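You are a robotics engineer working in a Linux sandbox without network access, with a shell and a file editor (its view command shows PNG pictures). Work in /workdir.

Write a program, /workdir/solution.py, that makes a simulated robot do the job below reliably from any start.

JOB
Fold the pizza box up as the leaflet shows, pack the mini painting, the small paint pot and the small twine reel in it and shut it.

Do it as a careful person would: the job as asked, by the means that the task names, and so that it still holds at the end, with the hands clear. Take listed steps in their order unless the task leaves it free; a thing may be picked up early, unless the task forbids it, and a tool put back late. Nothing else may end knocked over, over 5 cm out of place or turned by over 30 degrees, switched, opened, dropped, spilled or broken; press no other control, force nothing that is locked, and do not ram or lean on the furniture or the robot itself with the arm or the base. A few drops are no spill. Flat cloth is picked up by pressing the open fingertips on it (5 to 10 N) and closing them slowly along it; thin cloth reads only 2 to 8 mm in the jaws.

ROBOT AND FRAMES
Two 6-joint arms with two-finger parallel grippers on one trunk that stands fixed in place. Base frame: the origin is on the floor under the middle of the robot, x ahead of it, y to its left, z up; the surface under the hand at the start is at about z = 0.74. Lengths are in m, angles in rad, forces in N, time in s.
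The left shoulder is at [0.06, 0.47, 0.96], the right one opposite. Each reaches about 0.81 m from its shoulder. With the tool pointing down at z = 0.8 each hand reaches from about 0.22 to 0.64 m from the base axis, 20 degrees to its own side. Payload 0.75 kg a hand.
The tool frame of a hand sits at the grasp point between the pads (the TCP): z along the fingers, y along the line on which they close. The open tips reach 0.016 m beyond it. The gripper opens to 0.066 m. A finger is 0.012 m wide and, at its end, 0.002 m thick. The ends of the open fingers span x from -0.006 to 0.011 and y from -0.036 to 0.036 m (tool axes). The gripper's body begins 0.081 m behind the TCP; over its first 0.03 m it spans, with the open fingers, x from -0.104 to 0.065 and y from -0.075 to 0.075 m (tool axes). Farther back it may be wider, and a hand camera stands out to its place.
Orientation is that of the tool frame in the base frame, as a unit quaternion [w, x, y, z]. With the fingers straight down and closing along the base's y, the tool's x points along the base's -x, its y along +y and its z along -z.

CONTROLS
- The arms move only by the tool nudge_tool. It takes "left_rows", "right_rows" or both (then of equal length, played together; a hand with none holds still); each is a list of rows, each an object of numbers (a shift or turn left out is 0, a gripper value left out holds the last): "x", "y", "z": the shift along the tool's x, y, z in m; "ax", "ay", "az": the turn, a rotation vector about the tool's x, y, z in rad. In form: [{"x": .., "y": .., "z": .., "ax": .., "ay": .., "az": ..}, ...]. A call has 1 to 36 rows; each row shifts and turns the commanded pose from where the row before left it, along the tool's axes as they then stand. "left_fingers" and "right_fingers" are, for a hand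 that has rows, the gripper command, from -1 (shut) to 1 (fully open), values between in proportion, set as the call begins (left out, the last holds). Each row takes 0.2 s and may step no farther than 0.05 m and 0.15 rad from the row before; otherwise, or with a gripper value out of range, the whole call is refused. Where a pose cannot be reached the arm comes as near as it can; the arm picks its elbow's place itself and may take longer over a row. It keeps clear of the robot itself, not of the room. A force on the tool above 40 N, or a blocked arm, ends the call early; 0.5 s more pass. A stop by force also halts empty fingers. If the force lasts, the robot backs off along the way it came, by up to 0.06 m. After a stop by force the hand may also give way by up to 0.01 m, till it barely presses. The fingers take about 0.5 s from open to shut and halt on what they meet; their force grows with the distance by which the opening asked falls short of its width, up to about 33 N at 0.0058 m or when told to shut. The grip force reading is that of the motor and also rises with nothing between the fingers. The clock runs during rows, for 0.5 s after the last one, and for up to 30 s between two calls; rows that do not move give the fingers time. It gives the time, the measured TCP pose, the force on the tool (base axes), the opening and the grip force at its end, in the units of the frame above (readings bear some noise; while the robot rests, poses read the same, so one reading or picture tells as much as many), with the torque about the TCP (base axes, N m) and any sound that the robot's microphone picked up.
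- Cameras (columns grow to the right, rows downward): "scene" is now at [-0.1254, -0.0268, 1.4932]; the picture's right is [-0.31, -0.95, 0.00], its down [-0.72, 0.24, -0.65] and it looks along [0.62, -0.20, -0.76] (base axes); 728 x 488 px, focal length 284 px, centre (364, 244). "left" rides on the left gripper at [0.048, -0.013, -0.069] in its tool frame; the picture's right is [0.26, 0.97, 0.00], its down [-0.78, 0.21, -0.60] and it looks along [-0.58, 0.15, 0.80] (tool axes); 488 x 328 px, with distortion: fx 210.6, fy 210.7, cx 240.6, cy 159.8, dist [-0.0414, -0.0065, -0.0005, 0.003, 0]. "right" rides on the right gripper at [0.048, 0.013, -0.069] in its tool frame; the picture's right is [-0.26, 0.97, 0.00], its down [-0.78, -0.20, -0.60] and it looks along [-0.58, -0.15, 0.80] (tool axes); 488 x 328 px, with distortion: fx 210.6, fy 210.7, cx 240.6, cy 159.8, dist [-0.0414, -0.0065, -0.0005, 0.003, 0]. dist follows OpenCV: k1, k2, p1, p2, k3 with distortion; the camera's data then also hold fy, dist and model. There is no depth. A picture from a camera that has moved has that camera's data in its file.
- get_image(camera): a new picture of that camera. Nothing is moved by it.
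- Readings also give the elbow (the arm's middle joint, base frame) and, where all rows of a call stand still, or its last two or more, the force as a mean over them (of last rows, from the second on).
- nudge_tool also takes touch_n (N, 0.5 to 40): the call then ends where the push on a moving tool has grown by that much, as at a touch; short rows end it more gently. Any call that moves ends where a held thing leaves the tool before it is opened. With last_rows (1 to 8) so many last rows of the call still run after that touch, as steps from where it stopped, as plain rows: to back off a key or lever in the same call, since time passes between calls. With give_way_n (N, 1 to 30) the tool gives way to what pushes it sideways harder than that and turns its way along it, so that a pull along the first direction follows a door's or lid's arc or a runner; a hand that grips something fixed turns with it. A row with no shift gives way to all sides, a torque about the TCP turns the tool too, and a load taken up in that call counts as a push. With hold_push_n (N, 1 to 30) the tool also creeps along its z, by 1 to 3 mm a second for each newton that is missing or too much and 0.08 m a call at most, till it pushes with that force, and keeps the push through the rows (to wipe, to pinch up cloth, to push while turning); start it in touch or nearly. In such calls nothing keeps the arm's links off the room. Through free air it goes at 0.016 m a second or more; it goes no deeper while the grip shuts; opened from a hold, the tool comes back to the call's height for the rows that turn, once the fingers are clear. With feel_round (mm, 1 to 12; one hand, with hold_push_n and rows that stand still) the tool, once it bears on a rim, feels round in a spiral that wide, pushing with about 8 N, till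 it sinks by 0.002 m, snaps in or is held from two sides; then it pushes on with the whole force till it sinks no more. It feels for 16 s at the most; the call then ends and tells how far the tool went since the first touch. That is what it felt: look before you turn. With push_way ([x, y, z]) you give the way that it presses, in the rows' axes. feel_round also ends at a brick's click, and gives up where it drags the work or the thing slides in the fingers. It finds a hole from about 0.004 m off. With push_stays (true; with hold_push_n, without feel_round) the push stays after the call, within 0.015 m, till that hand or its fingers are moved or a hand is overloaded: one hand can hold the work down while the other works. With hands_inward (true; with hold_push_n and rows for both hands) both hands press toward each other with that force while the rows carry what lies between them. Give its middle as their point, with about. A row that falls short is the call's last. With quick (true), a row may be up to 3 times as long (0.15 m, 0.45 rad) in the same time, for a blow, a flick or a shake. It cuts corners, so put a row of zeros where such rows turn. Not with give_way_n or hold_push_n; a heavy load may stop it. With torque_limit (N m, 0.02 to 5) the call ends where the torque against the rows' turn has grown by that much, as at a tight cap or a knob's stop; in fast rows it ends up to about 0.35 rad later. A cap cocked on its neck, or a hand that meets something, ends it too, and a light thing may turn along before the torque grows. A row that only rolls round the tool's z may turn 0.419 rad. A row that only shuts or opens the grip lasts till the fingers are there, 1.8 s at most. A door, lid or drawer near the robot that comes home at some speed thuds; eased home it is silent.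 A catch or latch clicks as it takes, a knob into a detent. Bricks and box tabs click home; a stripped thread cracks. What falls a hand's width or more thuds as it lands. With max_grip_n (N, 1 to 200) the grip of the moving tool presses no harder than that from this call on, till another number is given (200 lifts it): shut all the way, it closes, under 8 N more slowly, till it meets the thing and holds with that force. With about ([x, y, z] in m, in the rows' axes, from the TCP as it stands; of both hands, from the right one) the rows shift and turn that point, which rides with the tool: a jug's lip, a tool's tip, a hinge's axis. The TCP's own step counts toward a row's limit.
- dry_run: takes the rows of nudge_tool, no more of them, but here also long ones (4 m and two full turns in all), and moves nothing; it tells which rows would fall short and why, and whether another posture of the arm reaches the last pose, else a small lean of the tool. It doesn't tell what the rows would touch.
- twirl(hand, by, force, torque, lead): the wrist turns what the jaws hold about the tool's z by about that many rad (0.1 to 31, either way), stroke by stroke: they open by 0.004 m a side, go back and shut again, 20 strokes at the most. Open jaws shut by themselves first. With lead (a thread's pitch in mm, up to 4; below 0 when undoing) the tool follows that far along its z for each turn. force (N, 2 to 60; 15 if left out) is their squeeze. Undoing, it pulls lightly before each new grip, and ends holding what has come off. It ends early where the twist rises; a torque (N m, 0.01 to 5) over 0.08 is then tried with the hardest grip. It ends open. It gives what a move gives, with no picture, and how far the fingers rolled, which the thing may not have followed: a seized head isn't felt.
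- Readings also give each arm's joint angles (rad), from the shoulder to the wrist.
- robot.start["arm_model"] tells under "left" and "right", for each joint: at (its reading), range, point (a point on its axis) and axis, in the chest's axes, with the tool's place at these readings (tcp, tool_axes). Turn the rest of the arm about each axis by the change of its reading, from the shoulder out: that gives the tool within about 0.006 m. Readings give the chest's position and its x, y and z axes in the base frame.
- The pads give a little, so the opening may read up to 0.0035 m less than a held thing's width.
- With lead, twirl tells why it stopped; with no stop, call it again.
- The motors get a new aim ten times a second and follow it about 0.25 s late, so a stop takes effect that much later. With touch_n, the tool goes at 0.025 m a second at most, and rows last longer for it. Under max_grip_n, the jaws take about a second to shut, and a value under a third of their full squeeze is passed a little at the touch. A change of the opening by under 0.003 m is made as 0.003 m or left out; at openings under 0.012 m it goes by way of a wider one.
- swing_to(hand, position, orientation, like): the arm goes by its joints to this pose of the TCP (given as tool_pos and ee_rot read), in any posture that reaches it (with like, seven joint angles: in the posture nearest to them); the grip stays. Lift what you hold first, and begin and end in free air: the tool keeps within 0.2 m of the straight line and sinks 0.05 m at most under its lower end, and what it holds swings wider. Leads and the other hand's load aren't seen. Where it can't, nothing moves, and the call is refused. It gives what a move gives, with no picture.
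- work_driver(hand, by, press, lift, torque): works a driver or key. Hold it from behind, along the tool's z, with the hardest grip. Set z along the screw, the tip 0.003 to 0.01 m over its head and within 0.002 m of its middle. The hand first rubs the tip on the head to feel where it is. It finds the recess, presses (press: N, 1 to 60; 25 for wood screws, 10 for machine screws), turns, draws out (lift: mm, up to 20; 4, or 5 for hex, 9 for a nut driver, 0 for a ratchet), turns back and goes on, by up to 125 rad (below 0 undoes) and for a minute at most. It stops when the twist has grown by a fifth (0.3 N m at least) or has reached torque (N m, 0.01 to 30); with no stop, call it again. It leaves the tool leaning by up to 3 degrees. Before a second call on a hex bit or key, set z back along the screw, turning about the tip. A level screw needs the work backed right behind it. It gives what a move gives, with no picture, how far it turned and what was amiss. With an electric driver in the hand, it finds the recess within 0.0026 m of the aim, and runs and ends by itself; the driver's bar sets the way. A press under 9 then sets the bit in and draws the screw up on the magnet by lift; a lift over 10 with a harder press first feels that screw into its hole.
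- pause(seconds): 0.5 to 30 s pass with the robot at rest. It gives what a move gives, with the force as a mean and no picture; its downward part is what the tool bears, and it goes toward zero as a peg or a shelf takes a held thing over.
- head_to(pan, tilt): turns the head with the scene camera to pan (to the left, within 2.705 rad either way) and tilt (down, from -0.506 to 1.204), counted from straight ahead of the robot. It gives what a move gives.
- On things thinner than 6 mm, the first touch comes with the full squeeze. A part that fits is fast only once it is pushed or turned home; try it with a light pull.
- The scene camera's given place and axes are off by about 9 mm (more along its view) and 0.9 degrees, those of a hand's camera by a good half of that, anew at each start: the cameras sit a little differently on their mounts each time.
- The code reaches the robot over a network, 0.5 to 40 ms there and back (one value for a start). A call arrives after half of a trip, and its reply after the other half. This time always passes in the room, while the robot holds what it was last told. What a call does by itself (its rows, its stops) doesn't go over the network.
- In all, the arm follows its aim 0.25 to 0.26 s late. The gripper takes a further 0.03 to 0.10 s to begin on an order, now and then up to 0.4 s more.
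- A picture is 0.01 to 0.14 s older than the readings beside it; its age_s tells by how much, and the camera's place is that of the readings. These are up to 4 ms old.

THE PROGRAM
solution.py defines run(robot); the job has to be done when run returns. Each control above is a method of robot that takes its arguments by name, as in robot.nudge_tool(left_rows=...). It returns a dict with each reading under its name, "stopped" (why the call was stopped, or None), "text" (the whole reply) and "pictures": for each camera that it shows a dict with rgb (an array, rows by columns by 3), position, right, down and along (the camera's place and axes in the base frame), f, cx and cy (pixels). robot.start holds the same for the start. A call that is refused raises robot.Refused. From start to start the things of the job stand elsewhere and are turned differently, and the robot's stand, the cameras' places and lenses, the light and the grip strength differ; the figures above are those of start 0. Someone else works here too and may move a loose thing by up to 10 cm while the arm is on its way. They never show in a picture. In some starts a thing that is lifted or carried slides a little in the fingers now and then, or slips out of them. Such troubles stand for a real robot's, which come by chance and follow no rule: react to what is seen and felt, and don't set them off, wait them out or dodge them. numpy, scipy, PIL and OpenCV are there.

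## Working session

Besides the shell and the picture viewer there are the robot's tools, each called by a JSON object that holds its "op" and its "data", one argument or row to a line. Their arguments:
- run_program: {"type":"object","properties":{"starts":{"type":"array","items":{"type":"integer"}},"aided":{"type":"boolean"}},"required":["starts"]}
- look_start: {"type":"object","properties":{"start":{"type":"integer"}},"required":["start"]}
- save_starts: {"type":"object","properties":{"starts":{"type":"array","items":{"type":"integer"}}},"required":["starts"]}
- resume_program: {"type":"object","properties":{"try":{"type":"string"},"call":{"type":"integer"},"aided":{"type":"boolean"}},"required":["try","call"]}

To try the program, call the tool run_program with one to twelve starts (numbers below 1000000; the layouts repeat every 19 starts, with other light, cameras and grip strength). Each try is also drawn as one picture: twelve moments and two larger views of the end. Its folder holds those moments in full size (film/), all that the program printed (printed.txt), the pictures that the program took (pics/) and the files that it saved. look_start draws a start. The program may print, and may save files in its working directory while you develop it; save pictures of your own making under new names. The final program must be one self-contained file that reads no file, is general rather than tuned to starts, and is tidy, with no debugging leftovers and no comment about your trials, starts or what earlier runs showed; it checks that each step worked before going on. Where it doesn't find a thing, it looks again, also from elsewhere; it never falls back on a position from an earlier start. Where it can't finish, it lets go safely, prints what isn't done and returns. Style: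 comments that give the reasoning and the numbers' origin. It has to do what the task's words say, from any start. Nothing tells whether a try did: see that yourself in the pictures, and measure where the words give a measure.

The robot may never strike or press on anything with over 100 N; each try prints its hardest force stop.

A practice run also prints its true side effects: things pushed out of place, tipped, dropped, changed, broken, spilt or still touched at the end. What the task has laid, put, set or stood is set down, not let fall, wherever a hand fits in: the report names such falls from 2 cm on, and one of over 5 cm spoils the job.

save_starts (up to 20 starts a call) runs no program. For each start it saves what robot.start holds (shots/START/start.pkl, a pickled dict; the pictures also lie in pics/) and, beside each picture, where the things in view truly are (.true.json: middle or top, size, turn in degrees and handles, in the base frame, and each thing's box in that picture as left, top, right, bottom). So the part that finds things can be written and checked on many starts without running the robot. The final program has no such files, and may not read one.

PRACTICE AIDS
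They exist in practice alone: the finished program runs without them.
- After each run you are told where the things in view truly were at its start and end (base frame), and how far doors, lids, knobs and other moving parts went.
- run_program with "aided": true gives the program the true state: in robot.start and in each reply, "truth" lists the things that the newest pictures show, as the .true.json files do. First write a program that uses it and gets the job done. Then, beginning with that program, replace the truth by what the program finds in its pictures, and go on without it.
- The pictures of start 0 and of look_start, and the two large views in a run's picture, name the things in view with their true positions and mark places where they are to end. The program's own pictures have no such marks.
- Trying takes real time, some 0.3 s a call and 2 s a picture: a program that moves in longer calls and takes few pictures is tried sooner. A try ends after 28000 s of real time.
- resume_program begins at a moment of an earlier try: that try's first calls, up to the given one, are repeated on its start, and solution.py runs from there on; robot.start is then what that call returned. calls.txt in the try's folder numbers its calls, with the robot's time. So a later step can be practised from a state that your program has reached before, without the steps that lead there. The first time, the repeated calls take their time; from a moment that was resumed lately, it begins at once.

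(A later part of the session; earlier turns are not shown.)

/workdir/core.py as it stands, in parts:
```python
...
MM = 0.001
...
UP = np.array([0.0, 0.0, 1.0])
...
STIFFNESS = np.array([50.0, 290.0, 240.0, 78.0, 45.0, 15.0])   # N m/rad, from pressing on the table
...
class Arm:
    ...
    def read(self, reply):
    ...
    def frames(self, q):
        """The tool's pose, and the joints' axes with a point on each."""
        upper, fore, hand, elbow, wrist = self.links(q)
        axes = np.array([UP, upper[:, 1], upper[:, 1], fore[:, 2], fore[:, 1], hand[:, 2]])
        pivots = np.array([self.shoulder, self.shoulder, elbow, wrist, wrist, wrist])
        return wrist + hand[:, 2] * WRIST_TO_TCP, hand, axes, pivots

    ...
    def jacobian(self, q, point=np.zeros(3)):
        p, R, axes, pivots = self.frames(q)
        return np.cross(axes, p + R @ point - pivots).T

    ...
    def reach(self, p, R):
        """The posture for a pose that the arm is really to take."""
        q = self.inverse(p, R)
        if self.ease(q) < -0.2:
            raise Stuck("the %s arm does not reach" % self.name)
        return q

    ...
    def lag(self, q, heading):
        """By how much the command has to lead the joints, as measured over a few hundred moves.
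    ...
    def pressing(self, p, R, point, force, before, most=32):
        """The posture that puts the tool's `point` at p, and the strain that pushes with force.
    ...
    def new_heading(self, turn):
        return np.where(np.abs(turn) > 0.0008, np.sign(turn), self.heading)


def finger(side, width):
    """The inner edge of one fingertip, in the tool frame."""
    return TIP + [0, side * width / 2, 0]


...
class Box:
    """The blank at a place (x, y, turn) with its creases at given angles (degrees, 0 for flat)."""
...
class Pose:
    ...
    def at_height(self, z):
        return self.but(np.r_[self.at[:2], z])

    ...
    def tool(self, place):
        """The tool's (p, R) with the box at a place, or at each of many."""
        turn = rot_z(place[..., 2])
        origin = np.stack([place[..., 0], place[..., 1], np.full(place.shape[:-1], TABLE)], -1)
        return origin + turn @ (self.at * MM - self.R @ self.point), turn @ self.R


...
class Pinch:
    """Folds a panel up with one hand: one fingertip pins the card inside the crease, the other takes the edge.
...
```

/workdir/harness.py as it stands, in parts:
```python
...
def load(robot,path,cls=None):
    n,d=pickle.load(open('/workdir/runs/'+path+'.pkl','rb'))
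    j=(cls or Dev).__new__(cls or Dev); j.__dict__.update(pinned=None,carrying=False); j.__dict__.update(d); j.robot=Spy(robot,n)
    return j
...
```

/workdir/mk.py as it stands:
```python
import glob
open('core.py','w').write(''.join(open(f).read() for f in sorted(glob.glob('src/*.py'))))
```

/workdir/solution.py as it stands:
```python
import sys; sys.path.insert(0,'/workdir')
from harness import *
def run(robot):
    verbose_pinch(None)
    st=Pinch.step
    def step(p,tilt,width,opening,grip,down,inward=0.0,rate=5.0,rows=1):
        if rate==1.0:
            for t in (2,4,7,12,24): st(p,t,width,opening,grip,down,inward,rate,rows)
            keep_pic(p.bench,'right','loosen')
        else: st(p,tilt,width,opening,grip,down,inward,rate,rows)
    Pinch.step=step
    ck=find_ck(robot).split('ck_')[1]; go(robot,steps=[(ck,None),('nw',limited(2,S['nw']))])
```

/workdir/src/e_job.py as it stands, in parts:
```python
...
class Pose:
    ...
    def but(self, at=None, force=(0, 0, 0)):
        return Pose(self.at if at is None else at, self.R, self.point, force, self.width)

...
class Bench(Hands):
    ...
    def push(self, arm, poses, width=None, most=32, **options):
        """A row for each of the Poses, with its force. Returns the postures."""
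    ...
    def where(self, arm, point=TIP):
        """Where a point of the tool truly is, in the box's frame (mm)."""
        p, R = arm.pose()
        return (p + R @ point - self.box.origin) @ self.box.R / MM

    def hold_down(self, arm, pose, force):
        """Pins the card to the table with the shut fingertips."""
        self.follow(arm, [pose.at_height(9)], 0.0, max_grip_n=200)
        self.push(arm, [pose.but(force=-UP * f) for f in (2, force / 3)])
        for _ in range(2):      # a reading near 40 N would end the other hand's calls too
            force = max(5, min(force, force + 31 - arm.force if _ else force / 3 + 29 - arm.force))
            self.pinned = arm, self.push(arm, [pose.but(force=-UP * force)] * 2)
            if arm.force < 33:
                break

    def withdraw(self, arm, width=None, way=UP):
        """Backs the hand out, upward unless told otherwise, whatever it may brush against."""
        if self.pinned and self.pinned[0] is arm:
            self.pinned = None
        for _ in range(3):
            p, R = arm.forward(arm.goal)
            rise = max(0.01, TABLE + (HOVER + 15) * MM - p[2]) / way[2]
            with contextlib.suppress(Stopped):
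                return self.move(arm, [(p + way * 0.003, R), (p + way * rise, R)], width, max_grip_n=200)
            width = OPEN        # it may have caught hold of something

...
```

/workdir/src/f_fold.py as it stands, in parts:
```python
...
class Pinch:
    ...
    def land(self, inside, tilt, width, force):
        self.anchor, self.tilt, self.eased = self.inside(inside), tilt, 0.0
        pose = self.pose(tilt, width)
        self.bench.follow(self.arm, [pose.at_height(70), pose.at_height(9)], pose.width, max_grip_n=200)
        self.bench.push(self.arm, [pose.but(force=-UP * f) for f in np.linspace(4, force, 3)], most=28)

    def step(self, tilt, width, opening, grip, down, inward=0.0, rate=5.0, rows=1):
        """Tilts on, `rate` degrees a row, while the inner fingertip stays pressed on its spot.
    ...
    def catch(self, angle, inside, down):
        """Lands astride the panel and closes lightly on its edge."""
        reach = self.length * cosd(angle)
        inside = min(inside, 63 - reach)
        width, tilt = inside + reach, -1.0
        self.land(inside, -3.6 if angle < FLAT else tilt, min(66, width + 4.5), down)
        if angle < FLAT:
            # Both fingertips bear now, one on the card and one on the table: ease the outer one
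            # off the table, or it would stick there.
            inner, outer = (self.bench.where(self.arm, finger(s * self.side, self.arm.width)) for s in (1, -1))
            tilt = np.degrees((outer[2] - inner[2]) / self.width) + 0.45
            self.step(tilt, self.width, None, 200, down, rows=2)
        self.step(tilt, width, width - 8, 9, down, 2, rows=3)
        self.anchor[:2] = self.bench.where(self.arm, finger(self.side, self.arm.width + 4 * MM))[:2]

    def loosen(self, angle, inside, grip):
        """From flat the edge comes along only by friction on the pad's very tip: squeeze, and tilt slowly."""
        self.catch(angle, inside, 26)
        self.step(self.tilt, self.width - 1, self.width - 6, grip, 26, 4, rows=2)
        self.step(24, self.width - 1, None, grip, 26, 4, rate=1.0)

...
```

```bash
cd /workdir; cat > t14.py <<'EOF'
import pickle, numpy as np, core
from core import *
np.set_printoptions(precision=2,suppress=True,linewidth=200)
n,d=pickle.load(open('runs/090_start18/ck_fw.pkl','rb'))
class B: pass
b=B(); b.__dict__.update(d); arm=b.right
for name,place in (('near wing',[.49,-.063,-17]),('near wing',[.42,-.15,0]),('far wing',[.392,-.03,-20]),('near side',[.384,-.172,-28]),('near side',[.40,-.15,0]),('far side',[.35,-.15,0]),('flap',[.39,-.1,0])):
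    place=np.array([place[0],place[1],np.radians(place[2])]); box=Box(place)
    for side in (1,):
        p=Pinch(b,name,side)
        def post(t,w,f): 
            pose=p.pose(t,w,f); P,R=pose.tool(place); return P+R@pose.point,R,pose.point,box.R@pose.force
        q0=arm.reach(*p.pose(-3,62).at_height(9).tool(place)); arm.heading=np.zeros(6)
        print(name,place,'q',q0)
        for t,w in ((-3,62),(-3,56),(-3,55),(0,55),(5,55),(15,55)):
            a=post(t,w,-UP*26-p.out*4); q,strain=arm.pressing(*a,q0,31)
            J=arm.jacobian(q,a[2]); h=arm.new_heading(q-q0); lead=(arm.lag(q,h)-arm.lag(q,0))/2
            J6=np.vstack([J,arm.frames(q)[2].T]).T
            f=np.linalg.solve(J6,STIFFNESS*(strain+lead))[:3]; read=np.linalg.solve(J6,STIFFNESS*lead)[:3]
            C=J@np.diag(1/STIFFNESS)@J.T
            print('  ',t,w,'head',h,'ff',box.R.T@f,'lead',box.R.T@read); arm.heading=h; q0=q
        print('   compliance mm/N',np.diag(box.R.T@C@box.R)*1e3)
EOF
python3 t14.py
```

```text
near wing [ 0.49 -0.06 -0.3 ] q [ 0.67  0.36  2.23 -0.09  0.52  2.61]
   -3 62 head [ 0.  1.  0. -1. -1.  1.] ff [  3.84   0.   -24.96] lead [ 1.51  2.34 -5.45]
   -3 56 head [-1.  1. -1.  1.  1. -1.] ff [  3.76  -0.   -24.44] lead [ 4.01  5.25 -4.79]
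   -3 55 head [-1.  1. -1.  1.  1. -1.] ff [  3.76   0.   -24.44] lead [ 4.02  5.25 -4.78]
   0 55 head [-1.  1. -1.  1.  1. -1.] ff [  3.76  -0.   -24.44] lead [ 4.19  5.19 -4.76]
   5 55 head [-1.  1. -1.  1.  1. -1.] ff [  3.76   0.   -24.44] lead [ 4.47  5.12 -4.69]
   15 55 head [-1.  1. -1.  1.  1. -1.] ff [  3.76  -0.   -24.44] lead [ 5.03  5.01 -4.58]
   compliance mm/N [2.71 2.12 0.53]
near wing [ 0.42 -0.15  0.  ] q [ 0.26  0.25  2.46 -0.04  0.38  1.87]
   -3 62 head [ 0.  1.  0. -1. -1.  1.] ff [  3.68   0.   -23.92] lead [ 2.17  0.76 -6.12]
   -3 56 head [-1.  1. -1.  1.  1. -1.] ff [  3.68  -0.   -23.92] lead [ 5.77  1.14 -5.35]
   -3 55 head [-1.  1. -1.  1.  1. -1.] ff [  3.68  -0.   -23.92] lead [ 5.78  1.14 -5.34]
   0 55 head [-1.  1. -1.  1.  1. -1.] ff [  3.68  -0.   -23.92] lead [ 5.87  1.19 -5.21]
   5 55 head [-1.  1. -1.  1.  1. -1.] ff [  3.68  -0.   -23.92] lead [ 6.06  1.23 -4.99]
   15 55 head [-1.  1. -1.  1.  1. -1.] ff [  3.76   0.   -24.44] lead [ 6.47  1.25 -4.69]
   compliance mm/N [2.17 2.08 0.4 ]
far wing [ 0.39 -0.03 -0.35] q [ 0.45  0.51  1.94  0.06  0.74 -0.81]
   -3 62 head [ 0.  1.  0.  1. -1. -1.] ff [ -4.   0. -26.] lead [ 2.5   2.53 -4.86]
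   -3 56 head [ 1. -1.  1.  1. -1.  1.] ff [ -4.  -0. -26.] lead [-5.48 -5.35  4.42]
   -3 55 head [ 1. -1.  1.  1. -1.  1.] ff [ -4.   0. -26.] lead [-5.47 -5.35  4.42]
   0 55 head [ 1. -1.  1. -1. -1.  1.] ff [ -4.  -0. -26.] lead [-5.25 -5.38  4.45]
   5 55 head [ 1. -1.  1. -1. -1.  1.] ff [ -4.   0. -26.] lead [-4.98 -5.45  4.42]
   15 55 head [ 1. -1.  1. -1. -1.  1.] ff [ -4.   0. -26.] lead [-4.39 -5.72  4.34]
   compliance mm/N [2.08 2.83 0.58]
near side [ 0.38 -0.17 -0.49] q [ 1.01  0.56  1.83 -0.08  0.75  3.12]
   -3 62 head [ 0.  1.  0. -1. -1.  1.] ff [  3.92  -0.   -25.48] lead [ 0.24  3.86 -4.75]
   -3 56 head [-1.  1. -1. -1. -1. -1.] ff [  3.76  -0.   -24.44] lead [ 0.83  7.74 -4.76]
   -3 55 head [-1.  1. -1. -1. -1. -1.] ff [  3.76   0.   -24.44] lead [ 0.84  7.74 -4.75]
   0 55 head [-1. -1. -1.  1.  1. -1.] ff [  4.  -0. -26.] lead [ 0.2  -0.04  4.68]
   5 55 head [-1.  1. -1.  1.  1. -1.] ff [  3.84   0.   -24.96] lead [ 1.47  8.13 -4.29]
   15 55 head [-1.  1. -1.  1.  1. -1.] ff [  3.84  -0.   -24.96] lead [ 2.19  8.06 -4.35]
   compliance mm/N [3.99 1.92 0.79]
near side [ 0.4  -0.15  0.  ] q [ 0.96  0.5   1.95 -0.07  0.66  2.58]
   -3 62 head [ 0.  1.  0. -1. -1.  1.] ff [  3.84   0.   -24.96] lead [ 1.99  2.92 -4.9 ]
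   -3 56 head [-1.  1. -1. -1.  1. -1.] ff [  3.76  -0.   -24.44] lead [ 4.62  6.12 -4.47]
   -3 55 head [-1.  1. -1. -1.  1. -1.] ff [  3.76   0.   -24.44] lead [ 4.63  6.13 -4.47]
   0 55 head [-1.  1. -1.  1.  1. -1.] ff [  3.76  -0.   -24.44] lead [ 4.88  6.14 -4.37]
   5 55 head [-1.  1. -1.  1.  1. -1.] ff [  3.76   0.   -24.44] lead [ 5.23  6.14 -4.3 ]
   15 55 head [-1.  1. -1.  1.  1. -1.] ff [  3.76  -0.   -24.44] lead [ 5.97  6.2  -4.23]
   compliance mm/N [3.28 2.6  0.77]
far side [ 0.35 -0.15  0.  ] q [ 0.67  0.83  1.28  0.04  1.07 -0.92]
   -3 62 head [ 0.  1.  0.  0. -1.  0.] ff [ -4.   0. -26.] lead [ 5.    3.98 -4.28]
   -3 56 head [ 1. -1.  1.  0. -1.  1.] ff [ -4.   0. -26.] lead [-9.68 -7.54  3.99]
   -3 55 head [ 1. -1.  1.  0. -1.  1.] ff [ -4.   0. -26.] lead [-9.65 -7.53  3.99]
   0 55 head [ 1. -1.  1. -1. -1.  1.] ff [ -4.  -0. -26.] lead [-9.12 -7.32  3.97]
   5 55 head [ 1. -1.  1. -1. -1.  1.] ff [ -4.  -0. -26.] lead [-8.39 -7.03  3.97]
   15 55 head [ 1. -1.  1. -1. -1.  1.] ff [ -4.   0. -26.] lead [-7.24 -6.71  4.04]
   compliance mm/N [3.01 3.93 1.06]
flap [ 0.39 -0.1   0.  ] q [ 0.05  0.39  2.17  0.1   0.58 -0.03]
   -3 62 head [ 0.  1.  0.  1. -1. -1.] ff [  0.     3.84 -24.96] lead [ 2.91  0.11 -5.31]
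   -3 56 head [ 1.  1.  0.  1. -1.  1.] ff [  0.     3.84 -24.96] lead [ 2.91  0.45 -5.28]
   -3 55 head [ 1.  1.  0.  1. -1.  1.] ff [ -0.     3.84 -24.96] lead [ 2.91  0.45 -5.28]
   0 55 head [ 1. -1. -1. -1.  1.  1.] ff [ -0.   4. -26.] lead [0.39 0.29 5.2 ]
   5 55 head [ 1. -1. -1. -1.  1.  1.] ff [  0.   4. -26.] lead [0.27 0.29 5.07]
   15 55 head [ 1.  1. -1. -1.  1.  1.] ff [  0.     3.76 -24.44] lead [ 6.46  1.95 -4.85]
   compliance mm/N [1.89 2.75 0.5 ]
```

```bash
cd /workdir; python3 - <<'EOF'
s=open('src/e_job.py').read()
a=s.index("        self.push(arm, [pose.but(force=-UP * f) for f in (2, force / 3)])"); b=s.index("    def withdraw(")
s=s[:a]+'''        self.push(arm, [pose.but(force=-UP * f) for f in (2, 5, 9)])
        # Against a fingertip that sticks the arm is stiff, some 8 N a mm: so push from where it has landed.
        landed = self.where(arm, pose.point)
        landed[2] = min(landed[2], pose.at[2] + 1.5)
        self.pinned = arm, self.push(arm, [pose.but(landed, -UP * f) for f in (0.7 * force, force)], most=29)

'''+s[b:]
open('src/e_job.py','w').write(s)
s=open('src/f_fold.py').read()
s=s.replace('''        self.bench.push(self.arm, [pose.but(force=-UP * f) for f in np.linspace(4, force, 3)], most=28)
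''','''        self.bench.push(self.arm, [pose.but(force=-UP * f) for f in np.linspace(3, 0.7 * force, 3)], most=26)
        self.settle()

    def settle(self):
        """Takes the spot that the inner fingertip has come to as its own."""
        self.anchor = self.bench.where(self.arm, finger(self.side, self.arm.width + 4 * MM))
        self.anchor[2] = min(self.anchor[2], 4.0)
''')
s=s.replace('''        self.anchor[:2] = self.bench.where(self.arm, finger(self.side, self.arm.width + 4 * MM))[:2]
''','''        self.settle()
''')
s=s.replace("self.step(self.tilt, self.width - 1, self.width - 6, grip, 26, 4, rows=2)","self.step(self.tilt, self.width - 1, self.width - 8, grip, 26, 5, rows=2)")
open('src/f_fold.py','w').write(s)
EOF
python3 mk.py; sed -i "s/limited(2,/limited(3,/" solution.py
```

```text
(no output)
```

{"op": "resume_program", "data": {
  "try": "090_start18",
  "call": 592,
  "aided": true
}}

```text
start 18: the program ran to its end; ended at 974 s after 106 calls; force stops 0; side effects: none; picture: runs/092_start18/film.png
truly, at the start (base frame, m): pizza box middle [0.5, -0.242, 0.741], turned 178.0 degrees; mini painting middle [0.53, 0.095, 0.752], turned -110.0 degrees; pizza box inside top [0.5, -0.244, 0.743], turned 178.0 degrees; small paint pot middle [0.445, 0.125, 0.754], turned -110.0 degrees; small twine reel middle [0.372, 0.152, 0.754], turned -110.0 degrees; pizza box right side middle [0.384, -0.237, 0.741], turned to 0.0 degrees (shut 90.0, open 0.0); pizza box right front ear middle [0.39, -0.115, 0.741], turned to -0.0 degrees (shut 90.0, open 0.0); pizza box front wall middle [0.505, -0.121, 0.741], turned to -0.0 degrees (shut 90.0, open 0.0); pizza box right back ear middle [0.38, -0.357, 0.741], turned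 to 0.0 degrees (shut 90.0, open 0.0); pizza box wall top middle [0.506, -0.094, 0.741], turned to -0.0 degrees (shut 90.0, open 0.0); pizza box back wall middle [0.495, -0.363, 0.741], turned to -0.0 degrees (shut 90.0, open 0.0); pizza box inner wall middle [0.507, -0.067, 0.741], turned to 0.0 degrees (shut 90.0, open 0.0); kit tray middle [0.454, 0.122, 0.745], turned -110.0 degrees; pizza box left side middle [0.615, -0.247, 0.741], turned to 0.0 degrees (shut 90.0, open 0.0); pizza box left front ear middle [0.62, -0.124, 0.741], turned to -0.0 degrees (shut 90.0, open 0.0); pizza box left back ear middle [0.61, -0.367, 0.741], turned to 0.0 degrees (shut 90.0, open 0.0)
truly, at the end (base frame, m): pizza box middle [0.492, -0.067, 0.741], turned 164.0 degrees; mini painting middle [0.53, 0.095, 0.752], turned -110.0 degrees; pizza box inside top [0.492, -0.069, 0.743], turned 164.0 degrees; small paint pot middle [0.445, 0.125, 0.754], turned -110.0 degrees; small twine reel middle [0.372, 0.152, 0.754], turned -110.0 degrees; pizza box right lid wing middle [0.325, -0.269, 0.742], turned to 1.1 degrees (shut 90.0, open 0.0); pizza box lid middle [0.428, -0.295, 0.741], turned to 0.0 degrees (shut 90.0, open 0.0); pizza box lid flap middle [0.398, -0.402, 0.742], turned to 0.3 degrees (shut 90.0, open 0.0); pizza box back wall middle [0.459, -0.183, 0.741], turned to -0.0 degrees (shut 90.0, open 0.0); pizza box left lid wing middle [0.512, -0.322, 0.76], turned to 86.1 degrees (shut 90.0, open 0.0); pizza box left back ear middle [0.53, -0.173, 0.766], turned to 92.3 degrees (shut 90.0, open 0.0); pizza box right side middle [0.403, -0.042, 0.766], turned to 88.7 degrees (shut 90.0, open 0.0); pizza box left side middle [0.581, -0.092, 0.766], turned to 88.7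 degrees (shut 90.0, open 0.0); pizza box inner wall middle [0.516, 0.019, 0.767], turned to 98.9 degrees (shut 90.0, open 0.0); pizza box wall top middle [0.517, 0.023, 0.79], turned to 80.1 degrees (shut 90.0, open 0.0); pizza box front wall middle [0.518, 0.026, 0.766], turned to 89.5 degrees (shut 90.0, open 0.0)
truly, parts that move: pizza box right side turns from 90 (shut) to 0 (open) degrees: 0 at the start, 0 to 88.7 on the way, 88.7 at the end; pizza box right front ear turns from 90 (shut) to 0 (open) degrees: -0 at the start, -0 to 89.6 on the way, 89.6 at the end; pizza box front wall turns from 90 (shut) to 0 (open) degrees: -0 at the start, -0 to 89.5 on the way, 89.5 at the end; pizza box right back ear turns from 90 (shut) to 0 (open) degrees: 0 at the start, 0 to 93.3 on the way, 93.2 at the end; pizza box wall top turns from 90 (shut) to 0 (open) degrees: -0 at the start, -0 to 80.1 on the way, 80.1 at the end; pizza box back wall turns from 90 (shut) to 0 (open) degrees: -0 at the start, -0.1 to 0.1 on the way, -0 at the end; pizza box inner wall turns from 90 (shut) to 0 (open) degrees: 0 at the start, 0 to 99 on the way, 98.9 at the end; pizza box left side turns from 90 (shut) to 0 (open) degrees: 0 at the start, 0 to 88.7 on the way, 88.7 at the end
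FAILED in nw Stuck('enough') 
[698] end fS=89 nS=89 fFE=90 nFE=90 fBE=92 nBE=93 F=90 T=80 I=99 fW=86 nW=1 [492. -67. -16.]
```

```bash
cd /workdir; tail -n +6 runs/092_start18/log.txt | cut -c1-130
```

```text
[606] prepared fold_up: 0 rooms [17.4 18. ] box 8.9 2.8s
  [610] t-2.8 op None g200 in [ -70.3 -254.7    2.1] out [-133.6 -254.6   -0.3] w 63.3 F [1. 2. 8.] sq 1 | 0 [0.487, -0.063]
  [612] t-2.8 op 50 g9 in [ -71.6 -255.5    1.9] out [-128.1 -255.2   -0.1] w 56.5 F [-6. -5. 27.] sq 9 | 0 [0.486, -0.064]
  [614] t-2.8 op 48 g14 in [ -74.7 -259.3    2.1] out [-124.6 -259.1   -0.4] w 50.0 F [-1.  4.  5.] sq 4 | 0 [0.486, -0.066]
  [616] t2.0 op None g14 in [ -74.4 -259.5    2.1] out [-124.1 -259.3    4. ] w 49.8 F [-10.  -7.  24.] sq 3 | 6 [0.485, -0.066]
  [618] t4.0 op None g14 in [ -74.2 -259.7    2.1] out [-123.8 -259.5    5.8] w 49.8 F [-12.  -7.  27.] sq 2 | 9 [0.485, -0.066]
  [620] t7.0 op None g14 in [ -74.4 -259.6    1.9] out [-121.5 -259.2    8. ] w 47.5 F [-11.  -8.  27.] sq 0 | 1 [0.485, -0.066]
  [622] t12.0 op None g14 in [ -74.3 -259.7    2.1] out [-120.2 -259.1   12.1] w 47.0 F [-12.  -9.  27.] sq 0 | 1 [0.485, -0.066]
  [624] t24.0 op None g14 in [ -73.9 -259.5    2.3] out [-116.1 -258.6   20.6] w 46.0 F [-16. -11.  29.] sq 0 | 1 [0.486, -0.066]
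  [626] t24.0 op None g12 in [ -72.2 -257.9    2.7] out [-116.3 -257.5   22.3] w 48.3 F [-7. -7.  9.] sq 0 | 1 [0.488, -0.065]
  [628] t16.0 op 53 g12 in [ -70.9 -256.9    2.5] out [-120.8 -256.5   17.2] w 52.0 F [4. 4. 4.] sq 0 | 1 [0.489, -0.064]
  [630] t8.0 op 59 g12 in [ -69.3 -256.3    2.2] out [-127.7 -255.5   10.8] w 59.0 F [5. 4. 4.] sq 0 | 1 [0.49, -0.064]
  [632] t0.0 op 66 g12 in [ -68.6 -256.2    2.1] out [-134.5 -255.     2.3] w 66.0 F [7. 6. 4.] sq 1 | 1 [0.491, -0.064]
[635] look r nW=2 | at [493. -64. -16.] err [ 0.7 -0.3 -0.1] play 1 share 0.96 0.7s
[636] prepared fold_up: 0 rooms [17.4 18. ] box 9.1 0.0s
  [640] t-2.6 op None g200 in [ -71.9 -253.7    1.8] out [-134.  -251.9   -0.7] w 62.2 F [ 5.  4. 16.] sq 0 | 1 [0.49, -0.064]
  [642] t-2.6 op 50 g9 in [ -74.  -254.5    1.8] out [-128.4 -253.9   -0.1] w 54.5 F [-1.  1. 19.] sq 7 | 1 [0.488, -0.065]
  [644] t-2.6 op 46 g16 in [ -76.4 -258.5    1.9] out [-124.2 -258.3   -0.1] w 47.8 F [2. 7. 4.] sq 3 | 1 [0.488, -0.067]
  [646] t2.0 op None g16 in [ -76.  -258.5    1.6] out [-123.5 -258.4    3.6] w 47.5 F [-10.  -7.  24.] sq 3 | 7 [0.488, -0.067]
  [648] t4.0 op None g16 in [ -76.1 -258.6    1.5] out [-123.5 -258.4    4.9] w 47.5 F [-11.  -8.  25.] sq 2 | 8 [0.488, -0.067]
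  [650] t7.0 op None g16 in [ -76.1 -258.7    1.6] out [-120.9 -258.4    7.3] w 45.2 F [-11.  -8.  27.] sq 0 | 1 [0.488, -0.067]
  [652] t12.0 op None g16 in [ -76.3 -258.7    1.8] out [-120.3 -258.1   11. ] w 45.0 F [-10.  -9.  26.] sq 0 | 1 [0.488, -0.067]
  [654] t24.0 op None g16 in [ -74.3 -257.     2.1] out [-114.4 -256.4   19.3] w 43.7 F [-14.  -9.  29.] sq 0 | 1 [0.491, -0.066]
  [656] t24.0 op None g12 in [ -74.3 -257.4    2.4] out [-115.9 -256.6   20.9] w 45.5 F [-8. -8. 15.] sq 0 | 1 [0.491, -0.066]
  [658] t16.0 op 51 g12 in [ -72.4 -255.8    2.1] out [-121.2 -255.3   16.3] w 50.8 F [3. 1. 8.] sq 0 | 1 [0.492, -0.065]
  [660] t8.0 op 59 g12 in [ -70.6 -255.4    2.1] out [-129.  -254.4   10.5] w 59.0 F [6. 4. 4.] sq 0 | 1 [0.493, -0.065]
  [662] t0.0 op 66 g12 in [ -72.4 -256.1    1.8] out [-138.4 -255.     2.7] w 66.0 F [6. 5. 4.] sq 1 | 1 [0.493, -0.066]
[665] look r nW=2 | at [495. -66. -16.] err [ 0.6 -0.3  0.6] play 1 share 0.93 0.7s
[666] prepared fold_up: 0 rooms [17.5 18. ] box 9.1 0.0s
  [670] t-2.6 op None g200 in [ -79.6 -254.9    1.7] out [-136.  -254.5   -0.6] w 56.5 F [ 3.  3. 16.] sq 2 | 1 [0.492, -0.066]
  [672] t-2.6 op 43 g9 in [ -81.2 -255.4    1.7] out [-127.7 -255.2   -0. ] w 46.5 F [-2. -0. 20.] sq 10 | 1 [0.491, -0.067]
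  [674] t-2.6 op 38 g14 in [ -81.  -255.5    1.5] out [-127.4 -255.2   -0.7] w 46.5 F [-1.  6. 26.] sq 13 | 0 [0.491, -0.067]
  [676] t2.0 op None g14 in [ -81.3 -255.1    1.6] out [-127.4 -254.8    3.2] w 46.2 F [-7. -3. 20.] sq 13 | 6 [0.491, -0.067]
  [678] t4.0 op None g14 in [ -81.3 -255.3    2. ] out [-127.4 -255.1    4.9] w 46.2 F [-7. -3. 20.] sq 12 | 8 [0.491, -0.067]
  [680] t7.0 op None g14 in [ -81.6 -255.2    1.8] out [-127.3 -255.1    7.1] w 46.0 F [-8. -6. 22.] sq 12 | 11 [0.491, -0.067]
  [682] t12.0 op None g14 in [ -81.3 -255.5    1.8] out [-126.1 -255.3   10.9] w 45.7 F [-9. -4. 25.] sq 12 | 16 [0.491, -0.067]
  [684] t24.0 op None g14 in [ -81.6 -255.6    2.2] out [-115.8 -255.4   16.5] w 37.0 F [-10.  -6.  26.] sq 0 | 1 [0.491, -0.067]
  [686] t24.0 op None g12 in [ -82.  -255.3    2.3] out [-116.9 -255.1   17.7] w 38.2 F [-7. -6. 15.] sq 0 | 1 [0.491, -0.067]
  [688] t18.0 op 44 g12 in [ -81.4 -255.2    2.5] out [-122.7 -255.    15.9] w 43.5 F [3. 2. 9.] sq 0 | 1 [0.491, -0.067]
  [690] t12.0 op 52 g12 in [ -79.8 -254.6    2.2] out [-129.9 -254.1   12.9] w 51.2 F [6. 4. 8.] sq 0 | 1 [0.492, -0.066]
  [692] t6.0 op 59 g12 in [ -78.9 -254.3    2.1] out [-137.1 -253.7    8.4] w 58.5 F [6. 4. 5.] sq 0 | 1 [0.493, -0.066]
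  [694] t0.0 op 66 g12 in [ -79.5 -255.     1.9] out [-145.5 -254.1    2.1] w 66.0 F [7. 6. 5.] sq 0 | 1 [0.492, -0.067]
[697] look r nW=3 | at [495. -68. -16.] err [ 0.5 -0.4  0.5] play 1 share 0.92 0.7s
FAILED in nw Stuck('enough') 
[698] end fS=89 nS=89 fFE=90 nFE=90 fBE=92 nBE=93 F=90 T=80 I=99 fW=86 nW=1 [492. -67. -16.]
```

```bash
cd /workdir; python3 - <<'EOF'
s=open('src/e_job.py').read()
a=s.index("        # Against a fingertip that sticks"); b=s.index("    def withdraw(")
s=s[:a]+'''        pose = self.landed(arm, pose, pose.at[2] + 1.5)
        self.pinned = arm, self.push(arm, [pose.but(force=-UP * f) for f in (0.7 * force, force)], most=29)

    def landed(self, arm, pose, highest):
        """The pose moved to where its point has come down, which from now on counts as where it was sent.

        Against a fingertip that sticks the arm is stiff, some 8 N a mm: pushes have to start from there."""
        at = self.where(arm, pose.point)
        pose = pose.but(np.r_[at[:2], min(at[2], highest)])
        arm.goal = arm.reach(*pose.tool(self.box.place))
        return pose

'''+s[b:]
open('src/e_job.py','w').write(s)
s=open('src/f_fold.py').read()
s=s.replace('''        self.anchor = self.bench.where(self.arm, finger(self.side, self.arm.width + 4 * MM))
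        self.anchor[2] = min(self.anchor[2], 4.0)
''','''        self.anchor = self.bench.landed(self.arm, self.pose(self.tilt, self.width), 4).at
''')
open('src/f_fold.py','w').write(s)
EOF
python3 mk.py; sed -i "s/for t in (2,4,7,12,24)/for t in (4,12,17,24)/" solution.py
```

```text
(no output)
```

{"op": "resume_program", "data": {
  "try": "090_start18",
  "call": 592,
  "aided": true
}}

```text
start 18: the program ran to its end; ended at 972 s after 100 calls; force stops 0; side effects: none; picture: runs/093_start18/film.png
truly, at the start (base frame, m): pizza box middle [0.5, -0.242, 0.741], turned 178.0 degrees; mini painting middle [0.53, 0.095, 0.752], turned -110.0 degrees; pizza box inside top [0.5, -0.244, 0.743], turned 178.0 degrees; small paint pot middle [0.445, 0.125, 0.754], turned -110.0 degrees; small twine reel middle [0.372, 0.152, 0.754], turned -110.0 degrees; pizza box right side middle [0.384, -0.237, 0.741], turned to 0.0 degrees (shut 90.0, open 0.0); pizza box right front ear middle [0.39, -0.115, 0.741], turned to -0.0 degrees (shut 90.0, open 0.0); pizza box front wall middle [0.505, -0.121, 0.741], turned to -0.0 degrees (shut 90.0, open 0.0); pizza box right back ear middle [0.38, -0.357, 0.741], turned to 0.0 degrees (shut 90.0, open 0.0); pizza box wall top middle [0.506, -0.094, 0.741], turned to -0.0 degrees (shut 90.0, open 0.0); pizza box back wall middle [0.495, -0.363, 0.741], turned to -0.0 degrees (shut 90.0, open 0.0); pizza box inner wall middle [0.507, -0.067, 0.741], turned to 0.0 degrees (shut 90.0, open 0.0); kit tray middle [0.454, 0.122, 0.745], turned -110.0 degrees; pizza box left side middle [0.615, -0.247, 0.741], turned to 0.0 degrees (shut 90.0, open 0.0); pizza box left front ear middle [0.62, -0.124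, 0.741], turned to -0.0 degrees (shut 90.0, open 0.0); pizza box left back ear middle [0.61, -0.367, 0.741], turned to 0.0 degrees (shut 90.0, open 0.0)
truly, at the end (base frame, m): pizza box middle [0.487, -0.063, 0.742], turned 163.0 degrees; mini painting middle [0.53, 0.095, 0.752], turned -110.0 degrees; pizza box inside top [0.486, -0.064, 0.743], turned 163.0 degrees; small paint pot middle [0.445, 0.125, 0.754], turned -110.0 degrees; small twine reel middle [0.372, 0.152, 0.754], turned -110.0 degrees; pizza box right lid wing middle [0.316, -0.261, 0.742], turned to 0.4 degrees (shut 90.0, open 0.0); pizza box lid middle [0.418, -0.289, 0.741], turned to 0.0 degrees (shut 90.0, open 0.0); pizza box lid flap middle [0.386, -0.395, 0.742], turned to 0.4 degrees (shut 90.0, open 0.0); pizza box back wall middle [0.452, -0.178, 0.742], turned to -0.0 degrees (shut 90.0, open 0.0); pizza box left lid wing middle [0.502, -0.317, 0.76], turned to 86.2 degrees (shut 90.0, open 0.0); pizza box left back ear middle [0.522, -0.17, 0.766], turned to 92.3 degrees (shut 90.0, open 0.0); pizza box right side middle [0.399, -0.036, 0.766], turned to 88.7 degrees (shut 90.0, open 0.0); pizza box left side middle [0.575, -0.089, 0.766], turned to 88.7 degrees (shut 90.0, open 0.0); pizza box wall top middle [0.514, 0.027, 0.79], turned to 80.1 degrees (shut 90.0, open 0.0); pizza box inner wall middle [0.513, 0.023, 0.767], turned to 98.9 degrees (shut 90.0, open 0.0); pizza box front wall middle [0.515, 0.03, 0.766], turned to 89.5 degrees (shut 90.0, open 0.0)
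truly, parts that move: pizza box right side turns from 90 (shut) to 0 (open) degrees: 0 at the start, 0 to 88.8 on the way, 88.7 at the end; pizza box right front ear turns from 90 (shut) to 0 (open) degrees: -0 at the start, -0 to 89.6 on the way, 89.6 at the end; pizza box front wall turns from 90 (shut) to 0 (open) degrees: -0 at the start, -0 to 89.5 on the way, 89.5 at the end; pizza box right back ear turns from 90 (shut) to 0 (open) degrees: 0 at the start, 0 to 93.3 on the way, 93.3 at the end; pizza box wall top turns from 90 (shut) to 0 (open) degrees: -0 at the start, -0 to 80.1 on the way, 80.1 at the end; pizza box back wall turns from 90 (shut) to 0 (open) degrees: -0 at the start, -0.1 to 0.1 on the way, -0 at the end; pizza box inner wall turns from 90 (shut) to 0 (open) degrees: 0 at the start, 0 to 99 on the way, 98.9 at the end; pizza box left side turns from 90 (shut) to 0 (open) degrees: 0 at the start, 0 to 88.7 on the way, 88.7 at the end
FAILED in nw Stuck('enough') 
[692] end fS=89 nS=89 fFE=90 nFE=90 fBE=92 nBE=93 F=90 T=80 I=99 fW=86 [487. -63. -17.]
```

```bash
cd /workdir; tail -n +6 runs/093_start18/log.txt | grep -v "g12 " | cut -c1-130
```

```text
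[606] prepared fold_up: 0 rooms [17.5 18. ] box 8.3 3.4s
  [610] t-2.8 op None g200 in [ -69.  -252.1    2.2] out [-131.1 -249.9   -0.5] w 62.2 F [ 2.  4. 15.] sq 0 | 0 [0.488, -0.062]
  [612] t-2.8 op 50 g9 in [ -70.4 -252.1    2.1] out [-127.9 -251.5   -0.2] w 57.5 F [-2.  0. 20.] sq 9 | 0 [0.487, -0.062]
  [614] t-2.8 op 50 g14 in [ -70.3 -252.     1.9] out [-127.7 -251.4   -0.4] w 57.5 F [-4.  3. 20.] sq 12 | 0 [0.487, -0.062]
  [616] t4.0 op None g14 in [ -70.3 -252.3    1.9] out [-127.2 -251.8    5.7] w 57.0 F [-8. -3. 21.] sq 12 | 9 [0.487, -0.062]
  [618] t12.0 op None g14 in [ -71.1 -252.2    2.3] out [-118.  -251.8   11.7] w 47.8 F [-7. -5. 22.] sq 0 | 0 [0.486, -0.062]
  [620] t17.0 op None g14 in [ -71.2 -252.4    2.3] out [-116.6 -252.    15.6] w 47.3 F [-9. -4. 22.] sq 0 | 0 [0.486, -0.062]
  [622] t24.0 op None g14 in [ -71.1 -252.5    2.3] out [-115.1 -251.9   21.1] w 47.8 F [-11.  -5.  23.] sq 0 | 0 [0.486, -0.062]
[633] look r nW=1 | at [491. -62. -17.] err [ 0.4 -0.1  0.1] play 1 share 0.97 0.7s
[634] prepared fold_up: 0 rooms [17.5 18.1] box 7.9 0.0s
  [638] t-2.8 op None g200 in [ -70.  -253.1    2.2] out [-131.9 -251.2   -0.5] w 62.0 F [ 1.  1. 15.] sq 0 | 0 [0.488, -0.062]
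  [640] t-2.8 op 50 g9 in [ -71.4 -253.5    1.9] out [-127.8 -252.8   -0.6] w 56.5 F [-4. -1. 18.] sq 8 | 0 [0.487, -0.062]
  [642] t-2.8 op 48 g16 in [ -71.5 -253.5    1.7] out [-127.4 -252.7   -0.7] w 56.0 F [-5.  4. 21.] sq 16 | 0 [0.487, -0.062]
  [644] t4.0 op None g16 in [ -71.6 -253.2    1.9] out [-127.  -252.6    5.8] w 55.5 F [-8. -1. 19.] sq 14 | 10 [0.487, -0.062]
  [646] t12.0 op None g16 in [ -72.8 -253.6    2. ] out [-119.6 -253.3   11.6] w 47.8 F [-7. -3. 20.] sq 0 | 0 [0.486, -0.062]
  [648] t17.0 op None g16 in [ -72.9 -253.6    2. ] out [-118.2 -253.3   15.4] w 47.3 F [-9. -4. 22.] sq 0 | 0 [0.486, -0.062]
  [650] t24.0 op None g16 in [ -72.7 -253.6    2.2] out [-115.6 -253.3   20.4] w 46.5 F [-10.  -6.  26.] sq 0 | 0 [0.486, -0.062]
[661] look r nW=1 | at [491. -62. -17.] err [ 0.3 -0.3  0.2] play 1 share 0.97 0.7s
[662] prepared fold_up: 0 rooms [17.5 18. ] box 8.2 0.0s
  [666] t-2.8 op None g200 in [ -77.8 -251.6    2.1] out [-133.1 -250.6   -0.6] w 55.3 F [ 0. -1. 20.] sq 0 | 0 [0.488, -0.062]
  [668] t-2.8 op 43 g9 in [ -79.6 -251.8    1.8] out [-128.  -251.6   -0.4] w 48.5 F [-3. -0. 18.] sq 10 | 0 [0.486, -0.062]
  [670] t-2.8 op 40 g14 in [ -79.5 -251.7    1.7] out [-127.8 -251.6   -0.6] w 48.3 F [-5.  2. 22.] sq 13 | 0 [0.486, -0.062]
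  [672] t4.0 op None g14 in [ -79.7 -252.1    1.9] out [-127.6 -252.     5.1] w 48.0 F [-8. -3. 20.] sq 12 | 8 [0.486, -0.062]
  [674] t12.0 op None g14 in [ -80.1 -252.2    2. ] out [-121.7 -252.    10.5] w 42.5 F [-7. -5. 22.] sq 0 | 0 [0.486, -0.062]
  [676] t17.0 op None g14 in [ -80.4 -252.1    2.1] out [-118.8 -251.9   13.2] w 40.0 F [-8. -4. 20.] sq 0 | 0 [0.486, -0.062]
  [678] t24.0 op None g14 in [ -80.5 -252.1    2. ] out [-116.5 -251.9   17.2] w 39.0 F [-10.  -6.  25.] sq 0 | 0 [0.486, -0.062]
[691] look r nW=2 | at [490. -63. -17.] err [0.4 0.1 0.2] play 1 share 0.96 0.7s
FAILED in nw Stuck('enough') 
[692] end fS=89 nS=89 fFE=90 nFE=90 fBE=92 nBE=93 F=90 T=80 I=99 fW=86 [487. -63. -17.]
```

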